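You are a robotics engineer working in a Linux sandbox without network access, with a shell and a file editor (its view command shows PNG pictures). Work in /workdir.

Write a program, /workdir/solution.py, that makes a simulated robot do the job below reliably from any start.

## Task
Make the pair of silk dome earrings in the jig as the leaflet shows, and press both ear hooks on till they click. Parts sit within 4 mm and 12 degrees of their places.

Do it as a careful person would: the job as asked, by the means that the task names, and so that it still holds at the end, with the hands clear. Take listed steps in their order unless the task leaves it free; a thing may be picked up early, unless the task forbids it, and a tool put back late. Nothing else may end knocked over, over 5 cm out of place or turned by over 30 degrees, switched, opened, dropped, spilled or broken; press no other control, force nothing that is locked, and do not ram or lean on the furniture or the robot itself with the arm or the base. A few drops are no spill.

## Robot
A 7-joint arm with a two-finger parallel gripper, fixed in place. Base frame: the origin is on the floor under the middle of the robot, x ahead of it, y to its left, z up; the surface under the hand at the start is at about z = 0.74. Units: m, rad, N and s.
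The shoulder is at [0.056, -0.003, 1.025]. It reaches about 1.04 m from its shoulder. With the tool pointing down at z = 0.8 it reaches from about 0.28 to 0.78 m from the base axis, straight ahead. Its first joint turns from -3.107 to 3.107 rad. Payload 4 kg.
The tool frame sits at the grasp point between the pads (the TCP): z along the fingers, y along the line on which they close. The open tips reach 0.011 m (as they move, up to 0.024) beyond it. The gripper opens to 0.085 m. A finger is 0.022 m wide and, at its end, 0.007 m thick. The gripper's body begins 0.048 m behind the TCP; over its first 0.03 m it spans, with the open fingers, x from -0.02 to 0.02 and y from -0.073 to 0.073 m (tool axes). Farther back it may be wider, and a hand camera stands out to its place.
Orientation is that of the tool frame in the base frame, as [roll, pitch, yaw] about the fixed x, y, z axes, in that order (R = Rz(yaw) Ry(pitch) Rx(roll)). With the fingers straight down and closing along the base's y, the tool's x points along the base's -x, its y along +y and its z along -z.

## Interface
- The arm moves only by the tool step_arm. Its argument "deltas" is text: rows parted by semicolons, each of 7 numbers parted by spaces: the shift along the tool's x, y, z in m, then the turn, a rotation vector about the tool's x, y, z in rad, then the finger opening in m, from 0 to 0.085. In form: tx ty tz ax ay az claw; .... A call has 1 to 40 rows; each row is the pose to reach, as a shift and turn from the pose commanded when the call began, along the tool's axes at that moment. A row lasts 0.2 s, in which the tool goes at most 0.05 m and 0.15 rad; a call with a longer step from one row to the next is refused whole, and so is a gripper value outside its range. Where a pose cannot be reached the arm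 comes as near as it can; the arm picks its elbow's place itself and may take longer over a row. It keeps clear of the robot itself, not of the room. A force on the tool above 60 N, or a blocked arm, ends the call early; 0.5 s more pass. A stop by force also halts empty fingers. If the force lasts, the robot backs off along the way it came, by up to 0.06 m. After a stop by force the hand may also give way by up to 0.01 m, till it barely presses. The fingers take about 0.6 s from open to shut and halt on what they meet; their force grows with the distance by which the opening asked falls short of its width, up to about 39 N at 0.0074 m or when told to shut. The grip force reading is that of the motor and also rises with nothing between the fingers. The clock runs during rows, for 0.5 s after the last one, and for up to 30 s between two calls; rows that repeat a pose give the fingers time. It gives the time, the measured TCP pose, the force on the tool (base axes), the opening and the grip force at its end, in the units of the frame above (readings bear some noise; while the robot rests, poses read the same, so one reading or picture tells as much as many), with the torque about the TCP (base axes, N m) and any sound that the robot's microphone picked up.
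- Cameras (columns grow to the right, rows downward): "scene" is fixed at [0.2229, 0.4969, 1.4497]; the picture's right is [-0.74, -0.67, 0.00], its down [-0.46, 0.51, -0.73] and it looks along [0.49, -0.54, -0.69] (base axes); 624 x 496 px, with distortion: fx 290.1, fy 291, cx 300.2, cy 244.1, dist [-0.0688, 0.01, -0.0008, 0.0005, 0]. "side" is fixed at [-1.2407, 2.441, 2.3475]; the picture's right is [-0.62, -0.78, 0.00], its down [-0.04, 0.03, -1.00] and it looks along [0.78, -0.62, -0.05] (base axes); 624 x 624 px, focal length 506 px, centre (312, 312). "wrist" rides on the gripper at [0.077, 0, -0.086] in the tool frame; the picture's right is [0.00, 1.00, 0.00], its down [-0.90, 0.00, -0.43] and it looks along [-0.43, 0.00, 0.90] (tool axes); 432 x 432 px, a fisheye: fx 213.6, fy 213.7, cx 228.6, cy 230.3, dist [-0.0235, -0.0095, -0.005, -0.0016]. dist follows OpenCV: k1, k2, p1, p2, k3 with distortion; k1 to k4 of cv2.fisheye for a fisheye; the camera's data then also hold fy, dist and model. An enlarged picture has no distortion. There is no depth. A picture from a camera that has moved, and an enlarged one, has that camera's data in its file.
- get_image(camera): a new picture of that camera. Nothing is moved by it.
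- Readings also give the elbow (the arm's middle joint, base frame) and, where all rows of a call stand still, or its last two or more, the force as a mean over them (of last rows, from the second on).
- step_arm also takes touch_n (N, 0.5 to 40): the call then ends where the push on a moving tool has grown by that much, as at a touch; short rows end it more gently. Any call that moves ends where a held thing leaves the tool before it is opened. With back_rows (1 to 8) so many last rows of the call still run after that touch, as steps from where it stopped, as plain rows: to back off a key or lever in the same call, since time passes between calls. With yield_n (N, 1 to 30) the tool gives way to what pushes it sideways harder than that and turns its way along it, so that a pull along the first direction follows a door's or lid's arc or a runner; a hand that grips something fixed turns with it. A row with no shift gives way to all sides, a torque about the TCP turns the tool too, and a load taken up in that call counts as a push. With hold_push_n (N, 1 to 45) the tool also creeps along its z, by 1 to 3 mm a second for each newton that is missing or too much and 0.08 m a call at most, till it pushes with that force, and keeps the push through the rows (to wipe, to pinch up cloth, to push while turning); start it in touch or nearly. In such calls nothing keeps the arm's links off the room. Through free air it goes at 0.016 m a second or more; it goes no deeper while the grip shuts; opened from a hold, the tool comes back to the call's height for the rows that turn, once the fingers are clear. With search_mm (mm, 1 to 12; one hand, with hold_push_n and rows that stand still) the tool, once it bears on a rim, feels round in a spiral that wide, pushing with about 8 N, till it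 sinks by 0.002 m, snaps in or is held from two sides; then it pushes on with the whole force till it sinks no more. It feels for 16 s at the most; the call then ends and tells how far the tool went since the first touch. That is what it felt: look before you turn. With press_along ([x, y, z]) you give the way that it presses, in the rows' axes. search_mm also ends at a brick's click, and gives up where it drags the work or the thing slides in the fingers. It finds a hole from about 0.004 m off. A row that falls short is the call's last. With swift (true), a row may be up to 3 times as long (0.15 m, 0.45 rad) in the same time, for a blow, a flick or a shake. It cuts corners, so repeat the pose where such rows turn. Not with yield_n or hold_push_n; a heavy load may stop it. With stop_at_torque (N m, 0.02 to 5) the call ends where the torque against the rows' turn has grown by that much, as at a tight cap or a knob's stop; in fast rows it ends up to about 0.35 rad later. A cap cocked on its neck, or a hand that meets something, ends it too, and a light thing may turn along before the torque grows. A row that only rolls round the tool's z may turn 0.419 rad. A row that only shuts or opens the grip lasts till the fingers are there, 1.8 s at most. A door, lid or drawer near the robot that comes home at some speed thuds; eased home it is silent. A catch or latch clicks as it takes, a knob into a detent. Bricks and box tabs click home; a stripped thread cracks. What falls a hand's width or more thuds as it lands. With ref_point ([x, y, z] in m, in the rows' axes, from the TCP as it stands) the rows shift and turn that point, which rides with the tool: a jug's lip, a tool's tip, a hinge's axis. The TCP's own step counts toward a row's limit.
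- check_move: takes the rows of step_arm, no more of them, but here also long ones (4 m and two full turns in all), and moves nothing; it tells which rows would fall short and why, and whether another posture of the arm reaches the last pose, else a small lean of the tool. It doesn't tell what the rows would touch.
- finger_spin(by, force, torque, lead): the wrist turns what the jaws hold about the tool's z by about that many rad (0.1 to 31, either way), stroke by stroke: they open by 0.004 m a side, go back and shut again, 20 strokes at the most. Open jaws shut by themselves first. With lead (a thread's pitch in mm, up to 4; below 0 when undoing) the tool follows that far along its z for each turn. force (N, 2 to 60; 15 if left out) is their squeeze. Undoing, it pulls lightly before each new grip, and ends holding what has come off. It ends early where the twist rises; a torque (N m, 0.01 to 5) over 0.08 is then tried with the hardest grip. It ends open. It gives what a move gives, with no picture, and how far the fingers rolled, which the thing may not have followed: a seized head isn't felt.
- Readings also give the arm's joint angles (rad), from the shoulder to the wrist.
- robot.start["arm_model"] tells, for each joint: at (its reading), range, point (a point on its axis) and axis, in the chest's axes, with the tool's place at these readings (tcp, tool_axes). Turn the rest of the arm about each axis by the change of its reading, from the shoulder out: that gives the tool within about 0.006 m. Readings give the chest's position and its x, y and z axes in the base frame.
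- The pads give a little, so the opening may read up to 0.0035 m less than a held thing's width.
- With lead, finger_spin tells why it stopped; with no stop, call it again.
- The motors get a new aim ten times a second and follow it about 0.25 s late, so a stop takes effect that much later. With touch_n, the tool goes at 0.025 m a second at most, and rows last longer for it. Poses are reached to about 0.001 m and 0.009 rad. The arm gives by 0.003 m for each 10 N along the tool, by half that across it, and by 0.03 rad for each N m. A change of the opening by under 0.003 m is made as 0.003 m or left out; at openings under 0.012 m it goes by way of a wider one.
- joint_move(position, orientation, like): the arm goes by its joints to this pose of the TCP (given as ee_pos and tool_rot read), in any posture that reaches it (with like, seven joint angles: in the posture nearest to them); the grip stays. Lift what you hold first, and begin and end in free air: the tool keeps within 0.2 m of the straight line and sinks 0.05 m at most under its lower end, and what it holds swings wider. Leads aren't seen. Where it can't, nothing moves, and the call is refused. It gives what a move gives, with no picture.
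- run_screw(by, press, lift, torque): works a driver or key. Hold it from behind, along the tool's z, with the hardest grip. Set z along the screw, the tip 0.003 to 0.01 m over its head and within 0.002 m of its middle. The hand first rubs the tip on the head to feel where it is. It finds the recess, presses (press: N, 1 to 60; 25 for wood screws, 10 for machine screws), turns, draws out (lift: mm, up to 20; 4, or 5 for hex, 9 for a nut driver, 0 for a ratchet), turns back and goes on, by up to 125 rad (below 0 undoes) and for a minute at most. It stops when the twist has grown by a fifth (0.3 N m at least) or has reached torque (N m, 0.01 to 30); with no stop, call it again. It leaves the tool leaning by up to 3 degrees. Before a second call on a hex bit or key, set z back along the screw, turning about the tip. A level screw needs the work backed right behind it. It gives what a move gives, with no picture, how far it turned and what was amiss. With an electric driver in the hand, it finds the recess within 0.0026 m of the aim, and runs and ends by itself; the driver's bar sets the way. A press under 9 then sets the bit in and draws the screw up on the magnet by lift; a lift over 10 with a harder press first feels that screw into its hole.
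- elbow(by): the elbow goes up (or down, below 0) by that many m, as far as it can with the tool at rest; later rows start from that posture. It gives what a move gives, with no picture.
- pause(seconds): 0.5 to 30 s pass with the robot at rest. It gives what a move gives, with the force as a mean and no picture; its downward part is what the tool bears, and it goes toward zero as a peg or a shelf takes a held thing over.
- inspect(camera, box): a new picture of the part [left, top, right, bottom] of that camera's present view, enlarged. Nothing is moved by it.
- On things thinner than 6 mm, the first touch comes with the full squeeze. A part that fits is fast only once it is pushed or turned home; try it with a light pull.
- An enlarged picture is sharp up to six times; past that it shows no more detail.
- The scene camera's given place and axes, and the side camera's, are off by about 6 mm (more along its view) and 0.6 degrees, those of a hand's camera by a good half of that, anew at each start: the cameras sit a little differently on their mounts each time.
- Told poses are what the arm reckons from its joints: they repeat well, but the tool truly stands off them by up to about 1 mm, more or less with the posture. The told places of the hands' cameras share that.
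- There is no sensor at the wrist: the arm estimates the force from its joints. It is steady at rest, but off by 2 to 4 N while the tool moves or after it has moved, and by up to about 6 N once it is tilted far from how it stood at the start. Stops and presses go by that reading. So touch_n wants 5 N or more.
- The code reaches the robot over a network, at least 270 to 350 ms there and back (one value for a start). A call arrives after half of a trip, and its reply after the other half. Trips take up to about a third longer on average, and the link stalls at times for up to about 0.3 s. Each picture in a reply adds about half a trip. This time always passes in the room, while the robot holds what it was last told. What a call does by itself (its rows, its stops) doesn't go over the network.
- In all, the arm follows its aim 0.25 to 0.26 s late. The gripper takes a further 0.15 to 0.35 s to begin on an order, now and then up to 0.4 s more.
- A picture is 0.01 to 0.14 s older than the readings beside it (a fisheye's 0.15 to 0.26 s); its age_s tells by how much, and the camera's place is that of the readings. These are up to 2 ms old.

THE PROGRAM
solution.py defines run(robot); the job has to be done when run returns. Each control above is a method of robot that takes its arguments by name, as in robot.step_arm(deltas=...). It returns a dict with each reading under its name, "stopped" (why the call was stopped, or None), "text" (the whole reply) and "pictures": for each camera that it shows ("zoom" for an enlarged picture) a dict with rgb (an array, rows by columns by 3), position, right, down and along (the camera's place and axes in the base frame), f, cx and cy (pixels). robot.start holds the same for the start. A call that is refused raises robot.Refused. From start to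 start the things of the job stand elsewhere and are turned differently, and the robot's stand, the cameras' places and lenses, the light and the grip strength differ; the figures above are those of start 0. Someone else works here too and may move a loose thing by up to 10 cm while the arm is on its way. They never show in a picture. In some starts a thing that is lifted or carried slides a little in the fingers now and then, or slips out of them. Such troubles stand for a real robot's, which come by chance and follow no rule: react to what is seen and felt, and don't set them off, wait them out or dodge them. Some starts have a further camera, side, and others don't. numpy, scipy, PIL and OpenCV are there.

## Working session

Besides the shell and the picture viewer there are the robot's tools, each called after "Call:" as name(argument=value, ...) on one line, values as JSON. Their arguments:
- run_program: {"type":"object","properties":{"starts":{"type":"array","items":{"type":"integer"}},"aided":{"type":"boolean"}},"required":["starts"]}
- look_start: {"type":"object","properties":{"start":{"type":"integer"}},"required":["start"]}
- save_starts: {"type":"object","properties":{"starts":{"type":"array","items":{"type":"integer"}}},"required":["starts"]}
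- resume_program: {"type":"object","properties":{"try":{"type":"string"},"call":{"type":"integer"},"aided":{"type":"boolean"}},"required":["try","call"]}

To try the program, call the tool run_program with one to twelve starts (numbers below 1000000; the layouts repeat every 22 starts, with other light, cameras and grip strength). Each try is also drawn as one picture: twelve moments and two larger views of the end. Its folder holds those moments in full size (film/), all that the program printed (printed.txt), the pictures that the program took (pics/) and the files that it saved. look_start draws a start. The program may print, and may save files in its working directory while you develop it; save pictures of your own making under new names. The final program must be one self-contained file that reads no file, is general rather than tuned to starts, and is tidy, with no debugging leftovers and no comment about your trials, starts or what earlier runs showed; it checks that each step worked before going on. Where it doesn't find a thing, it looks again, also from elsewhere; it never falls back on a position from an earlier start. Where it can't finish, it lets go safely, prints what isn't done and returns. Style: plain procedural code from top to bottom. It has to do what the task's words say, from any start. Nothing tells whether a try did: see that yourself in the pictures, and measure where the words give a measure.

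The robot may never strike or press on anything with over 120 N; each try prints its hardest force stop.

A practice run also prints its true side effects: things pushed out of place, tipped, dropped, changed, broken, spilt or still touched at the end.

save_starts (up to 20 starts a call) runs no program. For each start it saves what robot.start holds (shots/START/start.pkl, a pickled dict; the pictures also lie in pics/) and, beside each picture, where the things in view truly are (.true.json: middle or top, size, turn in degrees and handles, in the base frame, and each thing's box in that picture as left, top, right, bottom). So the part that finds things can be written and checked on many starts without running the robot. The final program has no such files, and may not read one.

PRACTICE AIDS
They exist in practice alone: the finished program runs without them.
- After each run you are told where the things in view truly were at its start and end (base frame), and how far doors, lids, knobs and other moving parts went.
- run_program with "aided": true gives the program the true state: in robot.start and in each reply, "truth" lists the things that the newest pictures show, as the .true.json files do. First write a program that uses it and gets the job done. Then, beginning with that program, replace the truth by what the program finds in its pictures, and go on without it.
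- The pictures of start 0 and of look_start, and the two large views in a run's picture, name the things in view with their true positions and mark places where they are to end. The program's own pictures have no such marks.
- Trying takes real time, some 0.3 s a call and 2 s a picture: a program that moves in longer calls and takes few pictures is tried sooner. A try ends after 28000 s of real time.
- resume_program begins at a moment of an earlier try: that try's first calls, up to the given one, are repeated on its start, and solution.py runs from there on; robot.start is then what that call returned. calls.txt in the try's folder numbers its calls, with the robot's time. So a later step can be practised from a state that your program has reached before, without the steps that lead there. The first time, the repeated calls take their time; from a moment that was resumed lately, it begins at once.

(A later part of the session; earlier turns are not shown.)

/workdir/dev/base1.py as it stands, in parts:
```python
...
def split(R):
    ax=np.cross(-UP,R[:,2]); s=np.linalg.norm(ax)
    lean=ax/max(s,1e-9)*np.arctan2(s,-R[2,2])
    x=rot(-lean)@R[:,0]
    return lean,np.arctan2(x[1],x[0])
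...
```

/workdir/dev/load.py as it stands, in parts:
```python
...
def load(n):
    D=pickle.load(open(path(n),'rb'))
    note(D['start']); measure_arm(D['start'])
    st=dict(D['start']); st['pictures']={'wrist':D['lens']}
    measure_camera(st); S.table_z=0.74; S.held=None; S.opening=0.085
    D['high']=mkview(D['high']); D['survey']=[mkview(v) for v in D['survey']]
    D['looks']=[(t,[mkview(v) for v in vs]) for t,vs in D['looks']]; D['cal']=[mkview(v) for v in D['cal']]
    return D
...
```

```bash
cd /workdir; sed -n 1450,1943p solution.py
```

```text
    set_fingers(hold.squeeze)
    if S.width > hold.width + 0.001:
        set_fingers(hold.squeeze)
    if not -(0.012 if part.kind == "dome" else 0.003) < S.width - hold.width < 0.003:
        set_fingers(grasp.opening)
        raise Setback(f"the fingers did not close on the {part.kind}")
    # Closing puts the part midway between the pads and its axis parallel to them.
    held = in_tool(part, S.p, S.R)
    square = shortest_turn(held.R[:, 2], held.R[:, 2] * [1, 0, 1])
    note_hold(part, moved(held, np.r_[0, -placed(hold.height * UP, held)[1], 0, square], hold.height))


def pinch_up(grasp):
    """Lifts a part in a rough hold, which serves only to set it down elsewhere."""
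    part = surround(grasp)
    squeeze = min(KINDS[part.kind].grip.squeeze, max(grasp.opening - FINGER_GAP - 0.007, 0))
    for _ in range(2):
        set_fingers(squeeze)
    if S.width < squeeze + MM:
        set_fingers(grasp.opening)
        raise Setback(f"the fingers did not close on the {part.kind}")
    note_hold(part, in_tool(part, S.p, S.R))
    check_hold(glide(S.p + 0.03 * UP, step=0.01))


def comes_away(p, R, resting):
    """Lifts a gripped part from a pose and tells by the load whether it leaves the board behind."""
    for height in (0.006, 0.014):
        check_hold(glide(p + height * UP, R, step=3 * MM, rest=3))
        if S.force[2] < resting - 4.2:
            return False
    return True


def work_loose(p, R, resting):
    """Twists a part that is jammed on one of the board's pegs to and fro under a light pull, till it comes off."""
    kind, centre = S.held.kind, p + R @ middle_of(S.held)
    twists = [about_z(0.45 * np.sin(phase)) for phase in np.linspace(0, 8 * np.pi, 80)]
    for _ in range(4):
        check_hold(follow([(centre + 0.007 * UP + twist @ (p - centre), twist @ R) for twist in twists]))
        if comes_away(p, R, resting):
            raise Setback(f"the {kind} was jammed and has to be gripped anew")
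    glide(p, R, step=3 * MM)
    let_go(0.04)
    raise Setback(f"the {kind} is jammed on the board")


def pick_up(grasp):
    """Grips a thing and lifts it."""
    take_hold(grasp)
    if grasp.part.kind == "jig":
        S.jig = None
    else:
        measure_grip()
        before = S.p, S.R, (S.unloaded + S.force[2]) / 2
        if not comes_away(*before) and over_board(middle_of(grasp.part)):
            work_loose(*before)
    check_hold(glide(S.p + 0.02 * UP, step=0.01))


def let_go(rise):
    """Opens the fingers a little and lifts them clear."""
    width, S.held = max(KINDS[S.held.kind].grip.width, S.width), None
    set_fingers(width + RELEASE_GAP)
    glide(S.p + rise * UP, step=0.015)


def free_spots(half):
    """Places on the table in front of the board with room round them, the handiest first."""
    solids = obstacles()[1:]
    spots = [np.r_[(S.board.c + S.board.R @ [-BOARD_HALF[0] - gap, left, 0])[:2], S.table_z]
             for gap in (0.07, 0.085, 0.1) for left in np.arange(-0.36, 0.37, 0.02)]
    room = balls(np.array([(0, y, 0.01) for y in np.linspace(-half, half, 7)]), 0)
    spots = [spot for spot in spots if spot[0] > 0.37 and clearance(spot, S.board.R, room, solids) > 0.062]
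    return sorted(spots, key=lambda spot: abs(spot[1]) + 2 * abs(spot[0] - 0.43))


def touching_down(spot, R):
    """The tool position at which the held thing, with its middle over a spot, comes to rest on the ground."""
    p = spot + 0.1 * UP - R @ middle_of(S.held)
    return p - clearance(p, R, moving_spheres(), ground()[:1]) * UP


def set_down(spot, R):
    """Sets the held thing down on a spot, by touch; returns where it then is."""
    p = touching_down(spot, R)
    travel(p + 0.015 * UP, R)
    check_hold(glide(p - 0.004 * UP, R, step=2 * MM, touch_n=14 if S.held.kind == "jig" else 6))
    thing = in_room(S.held)
    let_go(0.04)
    return thing


def lay_out(handy=lambda part: True):
    """Sets the held thing down on a free spot of the table, if possible so that it lies handily.

    A fallen dome is set down so upright that it drops onto its rim, or else, as a first stage, aslant.
    """
    held, spheres, solids, options = S.held, moving_spheres(), obstacles(), []
    tips = np.radians(np.arange(-120, 121, 5)) if held.kind == "dome" else [0]
    orientations = [about_z(angle) @ S.R @ about_y(tip) for angle in np.radians(np.arange(0, 360, 30)) for tip in tips]
    for spot in free_spots(0.055 if held.kind == "jig" else 0.02)[:12:4]:
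        for R in (R for R in orientations if R[2, 2] < -0.35):
            p = touching_down(spot, R)
            if reachable(p, R, 0.5) and clearance(p + 0.002 * UP, R, spheres, solids) > 0:
                part = pose(held.kind, p + R @ held.c, R @ held.R)
                sideways = abs(unit(spot[:2]) @ part.R[:2, 2])
                tilt = angle_between(part.R[:, 2], UP)
                unease = 4 * min(tilt, 1 + abs(tilt - DOME_ASLANT)) + 100 * height_above_ground(part)
                options.append((sideways + unease + 0.1 * effort(p, R) + flat_distance(spot, S.p), spot, R, part))
    if not options:
        raise Setback("there is no free spot")
    options.sort(key=lambda option: option[0])
    _, spot, R, _ = next((option for option in options[:10] if handy(option[3])), options[0])
    thing = set_down(spot, R)
    if thing.kind == "jig":
        S.jig = thing
    else:
        S.loose.append(thing)


def nudge(part):
    """Rolls a part that cannot be gripped a little way towards free room, under the shut finger tips."""
    middle, spheres, solids = middle_of(part), hand_spheres(0), near_solids(middle_of(part), part)
    own, walls = placed_spheres(part), solids[1 + over_board(middle):]
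    thick = own[np.linalg.norm(own[:, :3] - middle, axis=1) < 0.012]
    top = np.r_[middle[:2], np.max(thick[:, 2] + thick[:, 3]) - 2 * MM]
    angles = np.radians([90, -90] if abs(part.R[2, 2]) < 0.5 else np.arange(0, 360, 30)) + heading(part.R[:, 2])
    for angle in sorted(angles, key=lambda angle: -clearance(0.008 * about_z(angle)[:, 0], np.eye(3), thick, walls)):
        way = about_z(angle)[:, 0]
        for overlap in MM * np.array([10, 8, 6, 4.5, 3, 2]):
            for side, half in ((0, 0.011), (np.pi, 0.011), (np.pi / 2, 0.007), (-np.pi / 2, 0.007)):
                p, R = top + (half - overlap) * way + tip_reach(0) * UP, hand(angle + side)
                ends = (p, p + 1.6 * overlap * way)
                if all(reachable(q, R, 0.5) and clearance(q, R, spheres, solids) > 0 for q in ends):
                    set_fingers(0)
                    travel(p + 0.015 * UP, R, rest=2)
                    glide(p, R, step=2 * MM, rest=1, touch_n=10)
                    follow(line(ends[0], R, ends[1], R, 3 * MM) + [(ends[1] + 0.004 * way + 0.03 * UP, R)])
                    return
    raise Setback(f"the {part.kind} cannot be reached")


# ---------------------------------------------------------------- the jig

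def jig_stands_well():
    """Whether the jig is level, within easy reach, and borne up under both holes."""
    feet = placed(np.array([(x, y, 0) for x in (-0.052, 0.052) for y in (-0.014, 0.014)]), S.jig)
    borne = over_board(feet).all() or not over_board(feet, -0.018).any()
    return borne and S.jig.R[2, 2] > np.cos(0.04) and 0.36 < np.linalg.norm(S.jig.c[:2]) < 0.67


def ready_jig():
    """Finds the jig; if it leans on the board's edge or hangs over it, sets it flat on the table."""
    locate_jig()
    if jig_stands_well():
        return
    S.clutter = []
    look_round(S.jig.c, 0.1, (None, "pin"))
    grasp = plan_grasp(S.jig, (0, 15, -15, 25, -25))
    if grasp is None:
        raise Setback("the jig cannot be gripped")
    left = np.clip(S.jig.c[1], -0.1, 0.1)
    pick_up(grasp)
    spot = min(free_spots(0.055), key=lambda spot: abs(spot[1] - left) + 2 * abs(spot[0] - 0.42), default=None)
    if spot is None:
        raise Setback("there is no room for the jig")
    ends = [S.board.R @ about_z(side) @ S.held.R.T for side in (np.pi / 2, -np.pi / 2)]
    S.jig = set_down(spot, min(ends, key=lambda R: effort(spot, R)))
    locate_jig()
    if not jig_stands_well():
        raise Setback("the jig does not stand level")


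# ---------------------------------------------------------------- building an earring

def seat_of(station, kind):
    """The axis on which a part goes on, the point where its foot enters, and the point where that ends up."""
    if kind == "pin":
        mouth = placed(HOLES[station.hole], S.jig)
        return S.jig.R[:, 2], mouth, mouth - HOLE_DEPTH * S.jig.R[:, 2]
    pin = station.parts[0]
    return pin.R[:, 2], placed(KINDS["pin"].height * UP, pin), placed(KINDS[kind].seat * UP, pin)


def plan_placing(held, station, reserve):
    """The best tool orientation for putting a held part on, and how far short of its seat the hand must stop.

    With `reserve`, the plan leaves room for the part to sit a little differently in the fingers.
    """
    axis, entry, seat = seat_of(station, held.kind)
    width = KINDS[held.kind].grip.width
    spheres, solids, best = finger_sweep(width, width + RELEASE_GAP), near_solids(seat), None
    slack, margin = (0, MM) if reserve else (0.8, -0.5 * MM)
    for spin in np.radians(np.arange(0, 360, 15)):
        R = with_axis(axis) @ about_z(spin) @ held.R.T
        p = seat - R @ held.c
        if not (reachable(p, R, slack) and reachable(p + 0.09 * axis, R, slack)):
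            continue
        q = joints_for(p, R)
        cost = 0.1 * effort(p, R) + 0.15 * abs(q[6]) + 0.3 * abs(q[4]) + 0.5 * (not reachable(p, R))
        for short in np.arange(0, np.linalg.norm(entry - seat) - (0.033 if held.kind == "dome" else 0.0045), MM):
            if best is not None and cost + 30 * short > best.cost:
                break
            if all(clearance(p + (short + up) * axis, R, spheres, solids) > margin for up in (0, 0.006, 0.015, 0.03)):
                best = SimpleNamespace(R=R, short=short, cost=cost + 30 * short)
                break
    return best


def grasp_for(part, station):
    """A grasp from which a part can be put on, or None."""
    def placing_cost(grasp):
        plan = plan_placing(grasp.held, station, reserve=True)
        return None if plan is None else plan.cost

    standing = abs(part.R[2, 2]) > 0.9
    return plan_grasp(part, (0, 15, 22, 30, 45, 50, 57, 65, -15, -30), placing_cost, -MM if standing else 1.8 * MM)


def righting_cost(grasp):
    """How badly a grasp serves for righting a dome that lies aslant; the hand leans farthest camera up."""
    slant = np.arctan2(grasp.held.R[0, 2], -grasp.held.R[2, 2])
    return 5 * abs(slant - 0.2) if grasp.part.kind == "dome" and grasp.part.R[2, 2] > -0.95 else 0


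def lift_somehow(part):
    """Lifts a part that lies badly, so that it can be laid out afresh; returns whether there was a way to."""
    slants = range(-165, 181, 15)
    grasp = plan_grasp(part, slants, righting_cost)
    pinch = plan_pinch(part) if grasp is None and part.kind != "dome" else None
    if pinch is not None:
        pinch_up(pinch)
    elif grasp := grasp or plan_grasp(part, slants, righting_cost, -1.5 * MM):
        pick_up(grasp)
    return S.held is not None


def fetch(kind, station):
    """Picks up a part of a kind so that it can be put on; one that lies badly is first laid out afresh."""
    for _ in range(6):
        part = find(kind)
        grasp = grasp_for(part, station)
        if grasp is not None:
            pick_up(grasp)
            return
        if look_round(part.c, 0.06):
            continue
        if lift_somehow(part):
            lay_out(lambda laid: kind == "dome" or grasp_for(laid, station))
        else:
            nudge(part)
    raise Setback(f"the {kind} cannot be gripped the right way")


def measure_pin(station, views):
    """Fits the free end of a pin and lets its parts go along; returns whether it was seen."""
    pin, top = station.parts[0], KINDS[station.parts[-1].kind]
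    shape = SimpleNamespace(**vars(KINDS["pin"]))
    shape.middle = shape.height
    if len(station.parts) > 1:
        shape.outlines = [("gold", [shaft(max(top.seat + top.height, 0.034) / MM)])]
    ways = np.diag([0.01, 0.01, 0.004, 0.05, 0.05, 0])[:5]
    seen = max((fit(views, pin, shape, reach, ways) for reach in (2.5 * MM, 8 * MM)), key=lambda part: part.match)
    if seen.match < 0.35:
        return False
    carry_along(station.parts, pin, seen)
    return True


def sight_seat(station, R):
    """Measures the hole or the pin's tip with the hand turned as it will be for putting the part on."""
    axis, entry, _ = seat_of(station, S.held.kind)
    upright = handy_orientations(entry, lean_and_side(S.R)[1])
    views = stereo_views(entry - 0.012 * axis * bool(station.parts), 0.026, 0.15, 0.55, [R] + upright)
    if station.parts:
        return measure_pin(station, views)
    mouth = find_hole(views, entry)
    if mouth is not None:
        update_jig(fit(views, pose("jig", S.jig.c + mouth - entry, S.jig.R), reach=MM, ways=0.1 * ANY_WAY[:3]))
    return mouth is not None


def mouth_of(part):
    """The point of a part that meets the pin's tip first, or of a pin that meets the jig's hole."""
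    return placed(DOME_CAP * UP, part) if part.kind == "dome" else part.c


def line_up(point, axis, R):
    """Brings the held part's mouth just over a point, with its axis along the given one."""
    for _ in range(3):
        R = turn(shortest_turn(R @ S.held.R[:, 2], axis)) @ R
        travel(point + 0.013 * axis - R @ S.held.c, R, rest=2)
        if look_in_hand() < MM:
            break
    for height in (0.008, 0.0055, 0.0035, 0.0025):
        check_hold(glide(S.p + point + height * axis - mouth_of(in_room(S.held)), step=3 * MM, rest=1))
        if height < 0.008 and np.linalg.norm(np.cross(mouth_of(in_room(S.held)) - point, axis)) < 0.5 * MM:
            break


def put_on(station):
    """Threads the held part on its pin, or stands a pin in its hole, and lets go."""
    kind = S.held.kind
    for offset in MM * np.array([(0, 0), (0, 0), (-1.2, 0), (1.2, 0), (0, 1.2), (0, -1.2)]):
        plan = plan_placing(S.held, station, reserve=False)
        if plan is None:
            raise Setback(f"the {kind} is not held so that it can be put on")
        if not sight_seat(station, plan.R):
            raise Setback(f"the place for the {kind} is not to be seen")
        axis, entry, seat = seat_of(station, kind)
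        aside = offset[0] * unit(np.cross(plan.R[:, 1], -axis)) + offset[1] * plan.R[:, 1]
        line_up(entry + aside, axis, plan.R)
        goal = seat + aside + (plan.short or -0.5 * MM) * axis
        reply = glide(S.p + goal - in_room(S.held).c, step=2 * MM, rest=1, touch_n=12 if kind == "pin" else 7)
        check_hold(reply)
        if (entry - mouth_of(in_room(S.held))) @ axis > (0.012 if kind == "dome" else 0.004):
            let_go(placed(HOLES[station.hole], S.jig)[2] + 0.095 - (S.p + tip_reach(S.width) * S.R[:, 2])[2])
            return
        check_hold(glide(S.p + (0.015 + (entry - in_room(S.held).c) @ axis) * axis, step=0.006))
    raise Setback(f"the {kind} does not go on")


def add_part(station):
    fetch(ORDER[len(station.parts)], station)
    clicks, station.highest = S.clicks, len(station.parts)
    try:
        put_on(station)
    finally:
        station.doubt, station.clicked = True, S.clicks > clicks


def seen_on_pin(views, station, kind):
    """The pose of a part of a kind that the pictures show on a station's pin (a pin: in the hole), or None."""
    axis, entry, seat = seat_of(station, kind)
    shape = SimpleNamespace(**vars(KINDS[kind]))
    shape.outlines = [(shape.colour, shape.outlines[0][1])]
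    ways = np.diag([0.005, 0.005, 0.01, 0.1, 0.1, kind == "hook"])
    spins = np.radians(np.arange(0, 360, 30 if kind == "hook" else 360))
    rises = [0.0015] if kind == "hook" else np.arange(0, np.linalg.norm(entry - seat), 0.005)
    part = max((fit(views, pose(kind, seat + rise * axis, with_axis(axis) @ about_z(spin)), shape, ways=ways)
                for rise in rises for spin in spins), key=lambda part: part.match * filled(views, part))
    centred = np.linalg.norm(np.cross(mouth_of(part) - seat, axis)) < 0.005
    centred &= angle_between(part.R[:, 2], axis) < (0.6 if kind == "dome" else 0.25)
    return part if centred and part.match > 0.35 and filled(views, part) > 0.6 else None


def top_part(views, station):
    """The highest part that the pictures show at a station, or None."""
    for kind in ORDER[:min(station.highest, len(station.parts)) + 1][::-1]:
        part = seen_on_pin(views, station, kind)
        if part is not None:
            return part
    return None


def review(station):
    """Looks at a station, from a second side if something is amiss, and brings the list of its parts up to date."""
    for again in (False, True):
        target = placed(HOLES[station.hole], S.jig) + (0.045 if station.highest > 2 else 0.022) * UP
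        part = top_part(stereo_views(target, 0.038, 0.16, 0.55, aside=1.5 * again), station)
        level = -1 if part is None else ORDER.index(part.kind)
        if again or level == station.highest:
            break
        if level + 1 < len(station.parts) or part is None:
            locate_jig()
    station.parts = station.parts[:level] + [part] if part else []
    station.doubt = False
    S.loose = [thing for thing in S.loose if not any(same_thing(own, thing) for own in station.parts)]
    if level == 1 and rise_of(station) > 0.028:  # the dome only perches on the pin's tip
        S.loose.append(station.parts.pop())
    elif level < station.highest:
        station.highest = max(level, 0)
        raise Setback(f"the {ORDER[level + 1]} is not in its place")


def rise_of(station):
    """How far the top part stands above its seat."""
    top = station.parts[-1]
    axis, _, seat = seat_of(station, top.kind)
    return (top.c - seat) @ axis


def wire_error(station):
    """The turn that would make a hook's wire point along the jig, the same way for both earrings."""
    return wrap(heading(S.jig.R[:, 0] * S.wire_way) - heading(station.parts[-1].R[:, 0]))


def push_down(axis, force):
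    """Pushes the held part along an axis in short strokes, each put straight again, till it clicks or resists."""
    start, clicks, pushed = S.p, S.clicks, 0.0
    resting = np.array(glide(rest=2)["force"])
    while pushed < 0.04:
        aside = start - S.p - ((start - S.p) @ axis) * axis
        reply = glide(S.p + aside - 0.003 * axis, step=MM, rest=2)
        pushed += 0.003
        if S.clicks > clicks or reply["stopped"] or (reply["force"] - resting) @ axis > force:
            break
    give = pushed - (start - S.p) @ axis
    glide(S.p + (give - MM) * axis, step=2 * MM, rest=1)
    return S.clicks > clicks


def press_home(station):
    """Grips the top part from above and pushes it down; a hook is first turned, and pushed until it clicks."""
    part = station.parts[-1]
    axis, hook = part.R[:, 2], part.kind == "hook"
    spin = turn(axis * wire_error(station)) if hook else np.eye(3)
    grasp = plan_grasp(part, [0], lambda grasp: 0 if reachable(grasp.p, spin @ grasp.R, 0.5) else None)
    grasp = grasp or plan_grasp(part, [0])
    if grasp is None:
        raise Setback(f"the {part.kind} cannot be gripped to be pressed")
    while not reachable(grasp.p, spin @ grasp.R, 0.5):
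        spin = turn(0.8 * turn_vector(spin))
    try:
        take_hold(grasp)
        centre = middle_of(in_room(S.held))
        glide(centre + spin @ (S.p - centre), spin @ S.R, rest=1)
        if not station.clicked:
            station.clicked = push_down(axis, 32 if hook else 5) and hook
    finally:
        station.doubt = True
        if S.held is not None:
            let_go(0.05)


def next_job(station):
    """The stage that a station is at, and what has to be done there; nothing if the earring is finished."""
    count = len(station.parts)
    if station.doubt:
        return 0, review
    if count < len(ORDER):
        return (count - 0.5, press_home) if count and rise_of(station) > 2.5 * MM else (count, add_part)
    if not station.clicked or abs(wire_error(station)) > np.radians(5):
        return count, press_home
    return np.inf, None


# ---------------------------------------------------------------- the whole job

def back_off():
    """Lifts the hand clear after a setback, and sets down what it still holds."""
    check_hold(glide(within_reach(S.p + 0.05 * UP, S.R), step=0.015))
    if S.held is not None:
        lay_out()
    set_fingers(0.085)


def attempt(step, *arguments):
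    """Runs a step; after a setback, frees the hand, takes stock of the table and returns what went wrong."""
    reason = failure(step, *arguments)
    if reason and S.board is not None:
        for _ in range(3):
            if not failure(back_off):
                break
        if S.jig_ready:
            failure(locate_jig)
        failure(survey)
    return reason


def run(robot):
    vars(S).update(robot=robot, reading_error=np.zeros(3), opening=0.085, held=None, clicks=0, calibrated=False,
                   table_z=0.74, cast=np.zeros(2), board=None, leaflet=None, jig=None, jig_ready=False,
                   loose=[], stands=[], clutter=[], bumps=[])
    S.stations = [SimpleNamespace(hole=hole, parts=[], highest=0, doubt=False, clicked=False, tries={}, reason=None)
                  for hole in (0, 1)]
    note(robot.start)
    measure_arm(robot.start)
    measure_camera(robot.start)

    # A jig that cannot be set level is used as it lies.
    for step, needed in ((get_bearings, True), (calibrate, True), (ready_jig, False), (locate_jig, True)):
        for _ in range(5):
            reason = attempt(step)
            if not reason:
                break
        if reason and needed:
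            print(f"Not done: neither earring is begun, because {reason}.")
            return
    S.jig_ready, S.wire_way = True, -1 if S.jig.R[1, 0] > 0 else 1

    # The earring that is behind comes first, so that both go through the leaflet's steps together.
    while waiting := [station for station in S.stations
                      if next_job(station)[1] and station.tries.get(len(station.parts), 0) < 14]:
        station = min(waiting, key=lambda station: next_job(station)[0])
        station.tries[len(station.parts)] = station.tries.get(len(station.parts), 0) + 1
        station.reason = attempt(next_job(station)[1], station) or station.reason

    attempt(view_from_above, 0)
    for station in S.stations:
        if next_job(station)[1]:
            step = ORDER[len(station.parts)] if len(station.parts) < len(ORDER) else "hook's click"
            print(f"Not done: earring {station.hole + 1} still lacks the {step} ({station.reason}).")
```

```bash
cd /workdir; cut -d' ' -f4- runs/03[67]_*/calls.txt | sort | uniq -c | sort -rn | head -20; grep -n -v -E ' s (step_arm|inspect|get_image|joint_move)$' runs/03[67]_*/calls.txt | head -40
cat > /tmp/fin.py <<'E'
import glob,sys,json,numpy as np
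from PIL import Image, ImageDraw
runs=sorted(glob.glob('/workdir/runs/03[67]_*'))
for r in runs:
    fs=sorted(glob.glob(r+'/pics/*_wrist.png'))
    print(r[-4:],len(fs),[f.split('/')[-1][:3] for f in fs])
E
python3 /tmp/fin.py
```

```text
   7004 step_arm
   2757 inspect
    267 get_image
     22 joint_move
1000 9 ['000', '004', '007', '009', '012', '014', '017', '019', '497']
1001 9 ['000', '004', '007', '009', '012', '014', '017', '019', '514']
1002 9 ['000', '004', '007', '009', '012', '014', '017', '019', '488']
1003 9 ['000', '004', '007', '009', '012', '014', '017', '019', '451']
1004 23 ['000', '004', '007', '009', '012', '014', '017', '019', '221', '223', '225', '227', '229', '231', '233', '255', '257', '259', '262', '264', '266', '268', '585']
1005 23 ['000', '004', '007', '009', '012', '014', '017', '019', '150', '153', '155', '157', '159', '162', '164', '186', '188', '191', '193', '195', '197', '199', '563']
1006 9 ['000', '004', '007', '009', '012', '014', '017', '019', '483']
1007 16 ['000', '004', '007', '009', '012', '014', '017', '019', '073', '075', '077', '080', '082', '085', '087', '494']
1008 16 ['000', '004', '007', '009', '012', '014', '017', '019', '212', '214', '217', '219', '221', '223', '225', '542']
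1009 16 ['000', '004', '007', '009', '012', '014', '017', '019', '193', '195', '197', '199', '202', '204', '206', '506']
1010 9 ['000', '004', '007', '009', '012', '014', '017', '019', '482']
1011 9 ['000', '004', '007', '009', '012', '014', '017', '019', '467']
1012 9 ['000', '004', '007', '009', '012', '014', '017', '019', '504']
1013 16 ['000', '004', '007', '009', '012', '014', '017', '019', '413', '415', '417', '419', '421', '423', '425', '502']
1014 9 ['000', '004', '007', '009', '012', '014', '017', '019', '514']
1015 9 ['000', '004', '007', '009', '012', '014', '017', '019', '508']
1016 16 ['000', '004', '007', '009', '012', '014', '017', '019', '325', '328', '330', '332', '334', '336', '338', '510']
1017 9 ['000', '004', '007', '009', '012', '014', '017', '019', '485']
1018 9 ['000', '004', '007', '009', '012', '014', '017', '019', '499']
1019 9 ['000', '004', '007', '009', '012', '014', '017', '019', '449']
1020 23 ['000', '004', '007', '009', '012', '014', '017', '019', '413', '416', '418', '420', '422', '424', '426', '471', '473', '475', '477', '479', '481', '484', '559']
1021 23 ['000', '004', '007', '009', '012', '014', '017', '019', '115', '117', '119', '122', '124', '126', '129', '152', '154', '156', '158', '160', '163', '165', '587']
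```

```bash
cd /workdir; cat > /tmp/fin.py <<'E'
import glob,sys,json,numpy as np
from PIL import Image, ImageDraw
runs=sorted(glob.glob('/workdir/runs/03[67]_*'))
size=170; cols=8
W=Image.new('RGB',(cols*size,6*size))
i=0
for r in runs:
    fs=sorted(glob.glob(r+'/pics/*_zoom.png'))
    # last picture of each station: tell stations apart by where the picture looks
    def aim(f):
        j=json.load(open(f[:-4]+'.json')); p=np.array(j['position']); a=np.array(j['along'])
        return (p+a*(0.8-p[2])/a[2])[:2]
    last=fs[-1]; a0=aim(last); other=next(f for f in fs[::-1] if np.linalg.norm(aim(f)-a0)>0.05)
    for f in (other,last):
        im=Image.open(f).convert('RGB').resize((size,size),Image.LANCZOS); ImageDraw.Draw(im).text((2,2),r[-4:]+':'+f.split('/')[-1][:3],fill=(255,0,255))
        W.paste(im,(i%cols*size,i//cols*size)); i+=1
W.save('/tmp/a.png')
E
python3 /tmp/fin.py
```

```text
(no output)
```

View /tmp/a.png

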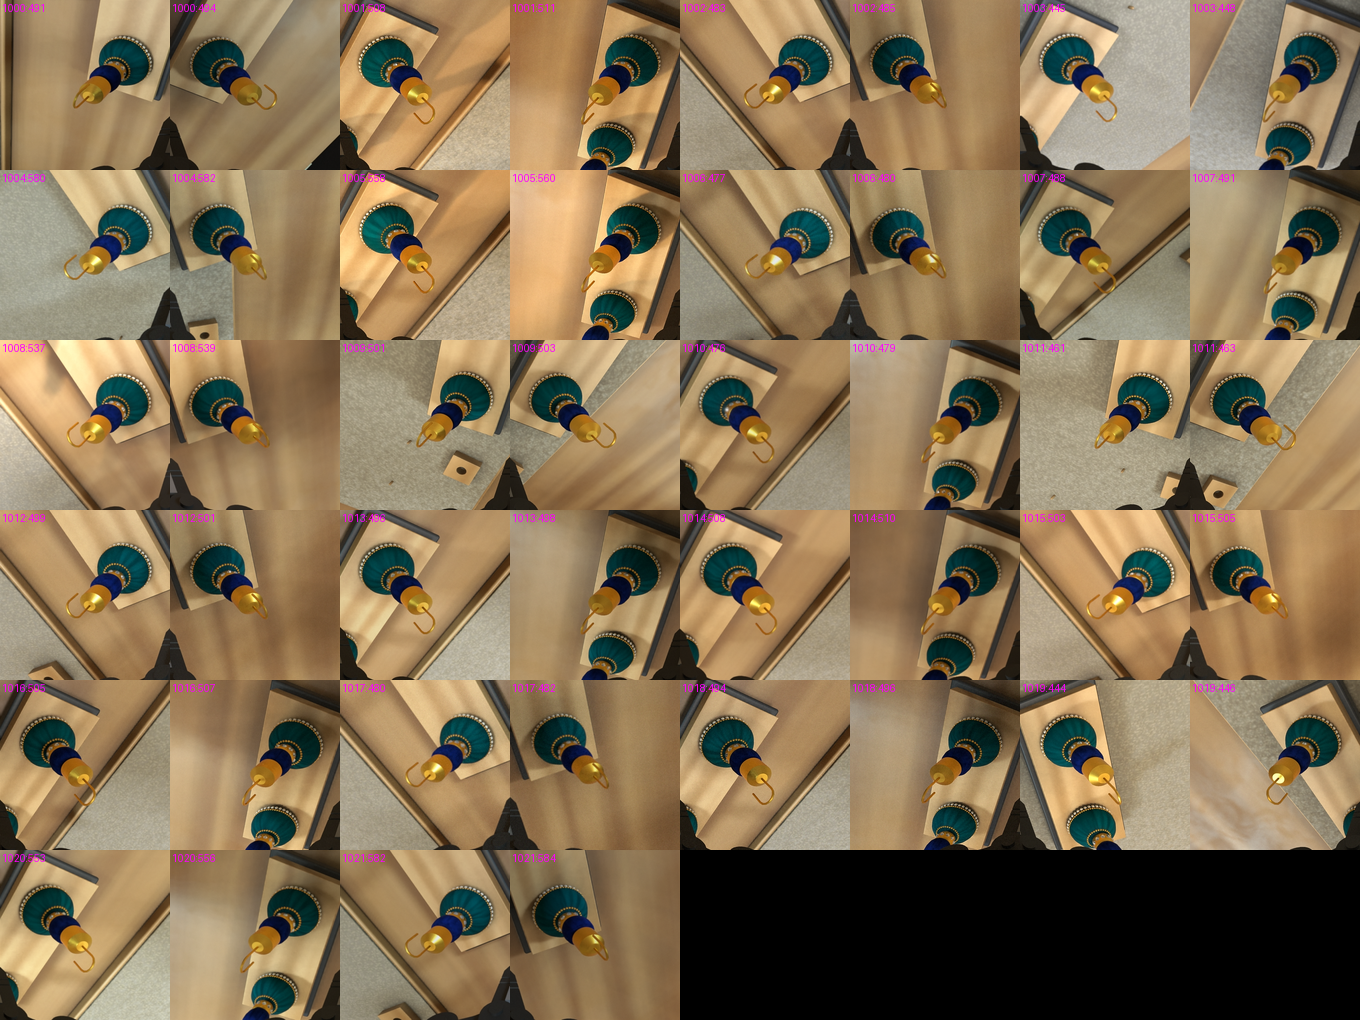

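```bash
cd /workdir; cat > /tmp/fin.py <<'E'
import glob,sys,json,numpy as np
from PIL import Image, ImageDraw
runs=sorted(glob.glob('/workdir/runs/03[67]_*'))
size=210; cols=6
W=Image.new('RGB',(cols*size,4*size))
i=0
for r in runs:
    fs=sorted(glob.glob(r+'/pics/*_zoom.png'))
    def aim(f):
        j=json.load(open(f[:-4]+'.json')); p=np.array(j['position']); w,h=Image.open(f).size
        a=np.array(j['along'])*j['f']+np.array(j['right'])*(w/2-j['cx'])+np.array(j['down'])*(h/2-j['cy'])
        return (p+a*(0.81-p[2])/a[2])[:2]
    a0=aim(fs[-1]); other=next(f for f in fs[::-1] if 0.06<np.linalg.norm(aim(f)-a0)<0.1 and False) if False else None
    cands=[f for f in fs[::-1] if 0.065<np.linalg.norm(aim(f)-a0)<0.095]
    f=cands[0]
    im=Image.open(f).convert('RGB').resize((size,size),Image.LANCZOS); ImageDraw.Draw(im).text((2,2),r[-4:]+':'+f.split('/')[-1][:3],fill=(255,0,255))
    W.paste(im,(i%cols*size,i//cols*size)); i+=1
W.save('/tmp/a.png')
E
python3 /tmp/fin.py
cat > /tmp/sb.py <<'E'
import glob,sys
from PIL import Image, ImageDraw
ev=[(1004,221),(1004,255),(1005,150),(1005,186),(1007,73),(1008,212),(1009,193),(1013,413),(1016,325),(1020,413),(1020,471),(1021,115),(1021,152)]
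size=165; cols=8
for name,part in (('b',ev[:7]),('c',ev[7:])):
    W=Image.new('RGB',(cols*size,len(part)*size))
    for row,(s,n) in enumerate(part):
        fs=[f for f in sorted(glob.glob(f'/workdir/runs/03[67]_start{s}/pics/*_zoom.png')) if int(f.split('/')[-1][:3])<n][-cols:]
        for k,f in enumerate(fs):
            im=Image.open(f).convert('RGB').resize((size,size),Image.LANCZOS); ImageDraw.Draw(im).text((2,2),f'{s}:'+f.split('/')[-1][:3],fill=(255,0,255))
            W.paste(im,(k*size,row*size))
    W.save(f'/tmp/{name}.png')
E
python3 /tmp/sb.py
```

```text
(no output)
```

View /tmp/a.png

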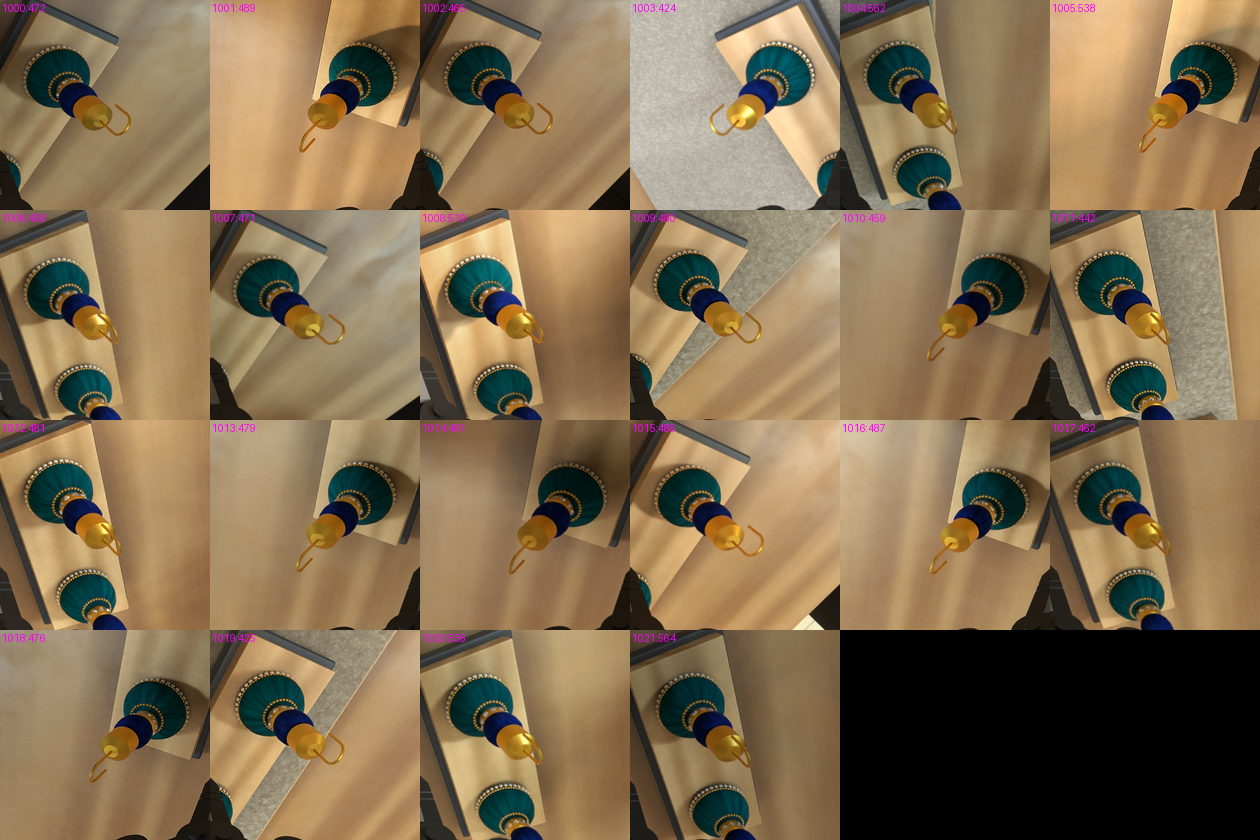

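View /tmp/b.png

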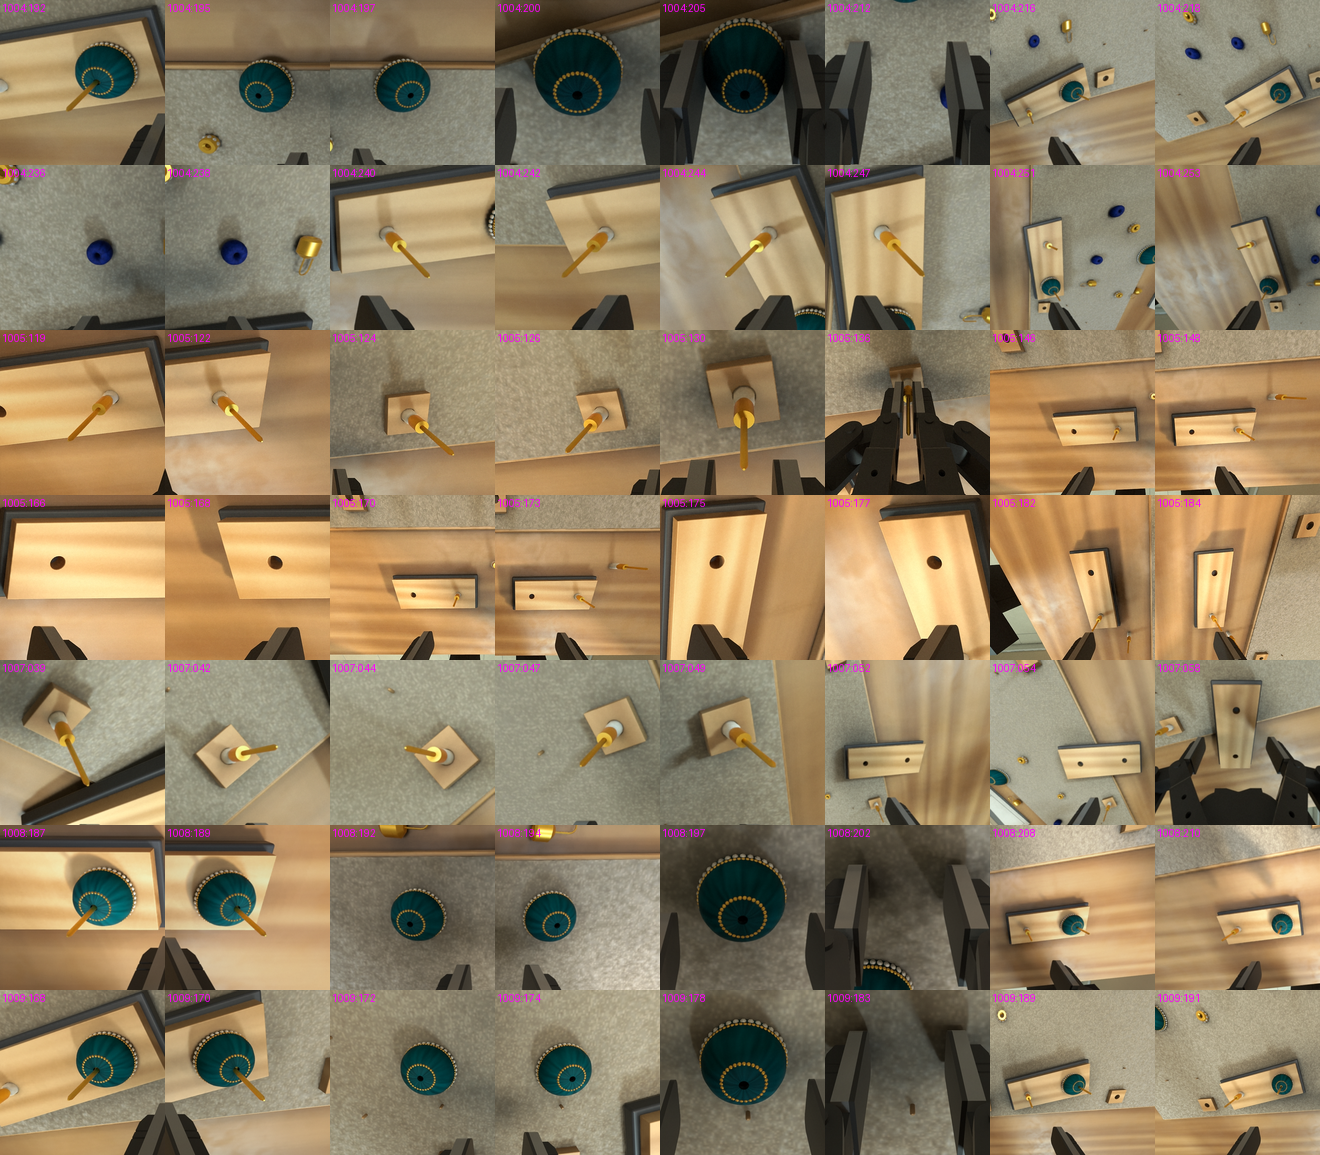

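View /tmp/c.png

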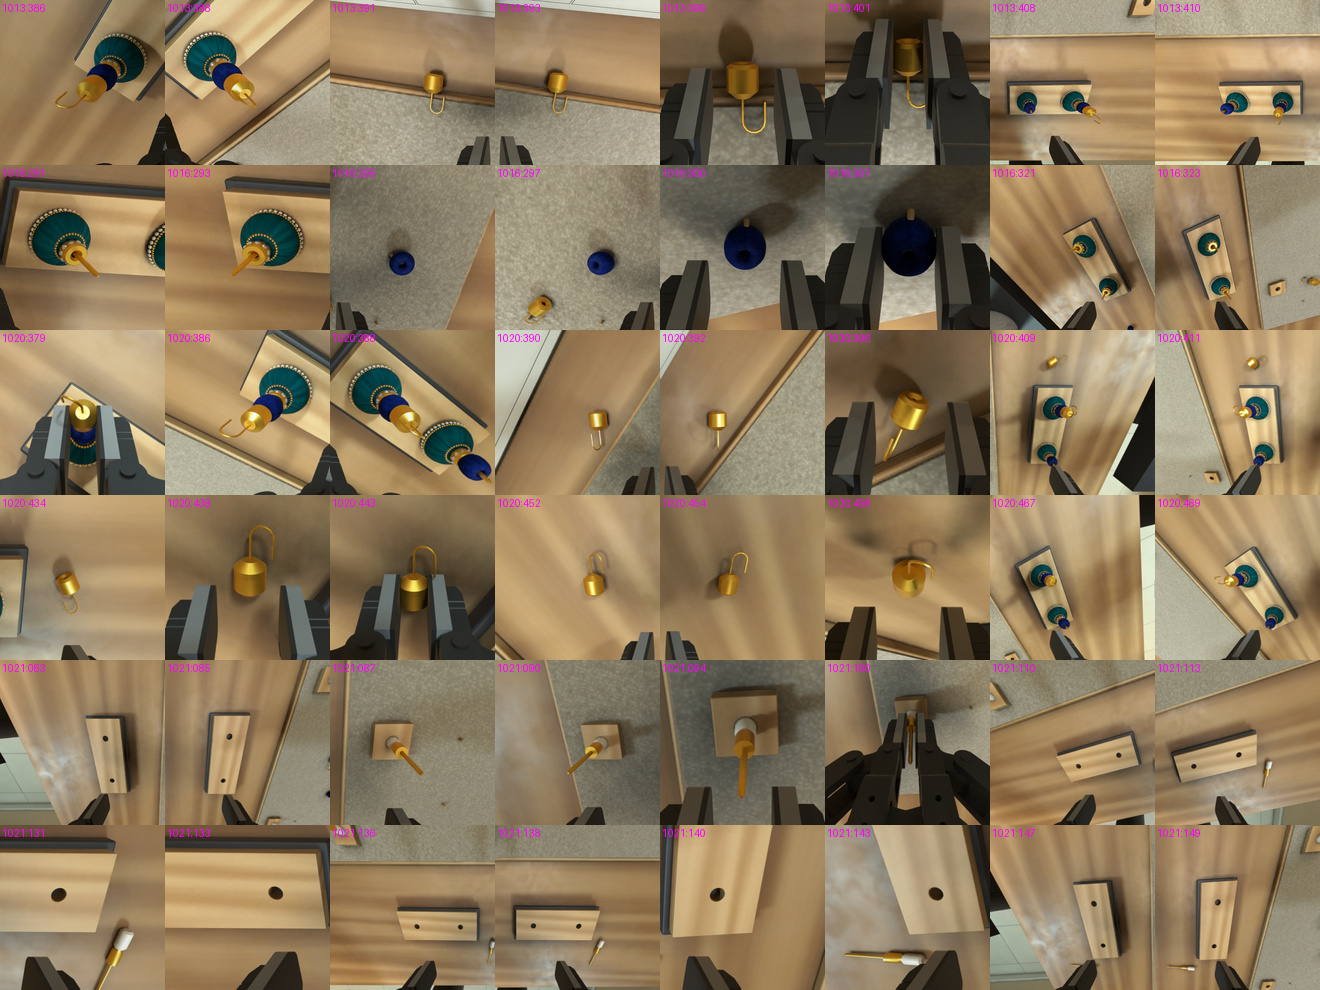

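```bash
cd /workdir; cat > /tmp/sb.py <<'E'
import glob,sys
from PIL import Image, ImageDraw
ev=[(1007,58,100),(1013,401,440),(1020,398,440),(1020,443,505),(1008,202,235),(1009,183,215)]
size=165; cols=8; ims=[]
for s,a,b in ev:
    fs=[f for f in sorted(glob.glob(f'/workdir/runs/03[67]_start{s}/pics/*.png')) if a<=int(f.split('/')[-1][:3])<=b]
    z=[f for f in fs if 'zoom' in f]; w=[f for f in fs if 'wrist' in f]
    fs=sorted(z[:cols-1]+w[1:2])
    ims.append((s,fs))
W=Image.new('RGB',(cols*size,len(ims)*size))
for row,(s,fs) in enumerate(ims):
    for k,f in enumerate(fs):
        im=Image.open(f).convert('RGB').resize((size,size),Image.LANCZOS); ImageDraw.Draw(im).text((2,2),f'{s}:'+f.split('/')[-1][:3],fill=(255,0,255))
        W.paste(im,(k*size,row*size))
W.save('/tmp/b.png')
E
python3 /tmp/sb.py; sed -n 48,72p runs/036_start1007/calls.txt | tr '\n' ';'; echo; sed -n 355,375p runs/037_start1013/calls.txt | tr '\n' ';'; echo;  sed -n 350,375p runs/037_start1020/calls.txt | tr '\n' ';'
```

```text
48 92.5 s step_arm;49 94.1 s step_arm;50 96.1 s step_arm;51 97.5 s step_arm;52 101.1 s step_arm;53 102.5 s step_arm;54 104.2 s step_arm;55 106.5 s step_arm;56 110.1 s step_arm;57 110.4 s get_image;58 112.9 s step_arm;59 113.2 s get_image;60 115.7 s step_arm;61 116.0 s get_image;62 118.5 s step_arm;63 118.9 s get_image;64 121.3 s step_arm;65 121.7 s get_image;66 124.1 s step_arm;67 124.5 s get_image;68 127.4 s step_arm;69 127.7 s get_image;70 130.6 s step_arm;71 130.9 s inspect;72 133.3 s step_arm;
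355 655.1 s step_arm;356 656.8 s step_arm;357 658.2 s step_arm;358 660.0 s step_arm;359 662.2 s step_arm;360 665.6 s step_arm;361 666.0 s inspect;362 668.4 s step_arm;363 668.7 s inspect;364 670.9 s step_arm;365 671.2 s get_image;366 674.0 s step_arm;367 674.4 s get_image;368 676.9 s step_arm;369 677.3 s get_image;370 679.8 s step_arm;371 680.1 s get_image;372 682.7 s step_arm;373 683.0 s get_image;374 685.5 s step_arm;375 685.8 s get_image;
350 666.4 s step_arm;351 668.6 s step_arm;352 670.3 s step_arm;353 672.2 s step_arm;354 673.7 s step_arm;355 675.4 s step_arm;356 680.1 s step_arm;357 683.0 s step_arm;358 684.5 s step_arm;359 686.2 s step_arm;360 688.5 s step_arm;361 692.1 s step_arm;362 692.5 s inspect;363 694.9 s step_arm;364 695.3 s inspect;365 699.3 s step_arm;366 699.7 s get_image;367 702.5 s step_arm;368 702.8 s get_image;369 705.4 s step_arm;370 705.7 s get_image;371 708.3 s step_arm;372 708.6 s get_image;373 711.1 s step_arm;374 711.5 s get_image;375 714.1 s step_arm;
```

View /tmp/b.png

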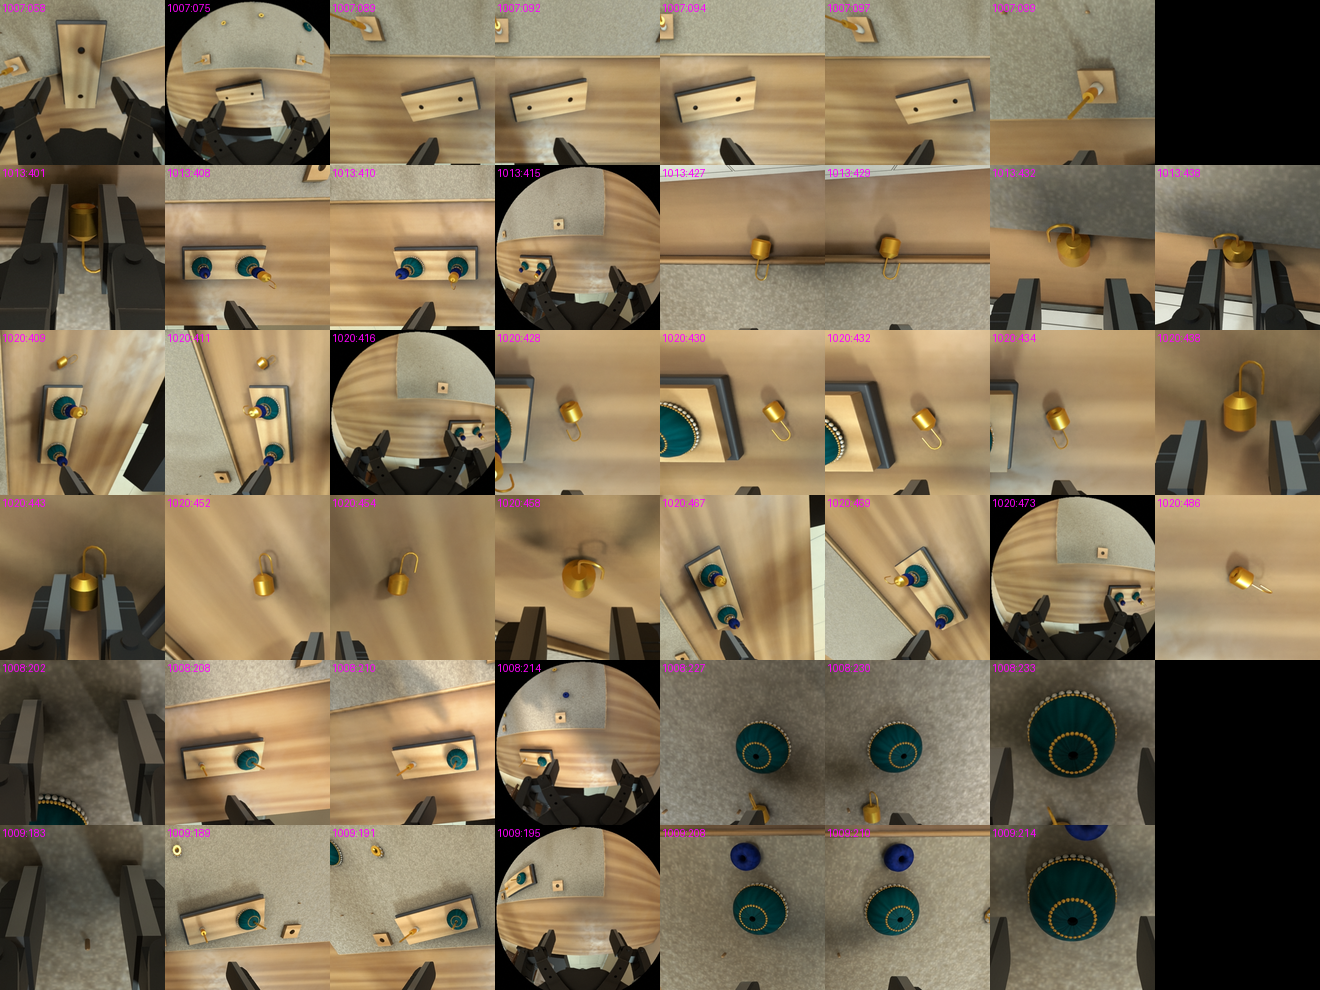

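```bash
cd /workdir; cmp solution.py dev/final_036.py && echo same
```

```text
same
```

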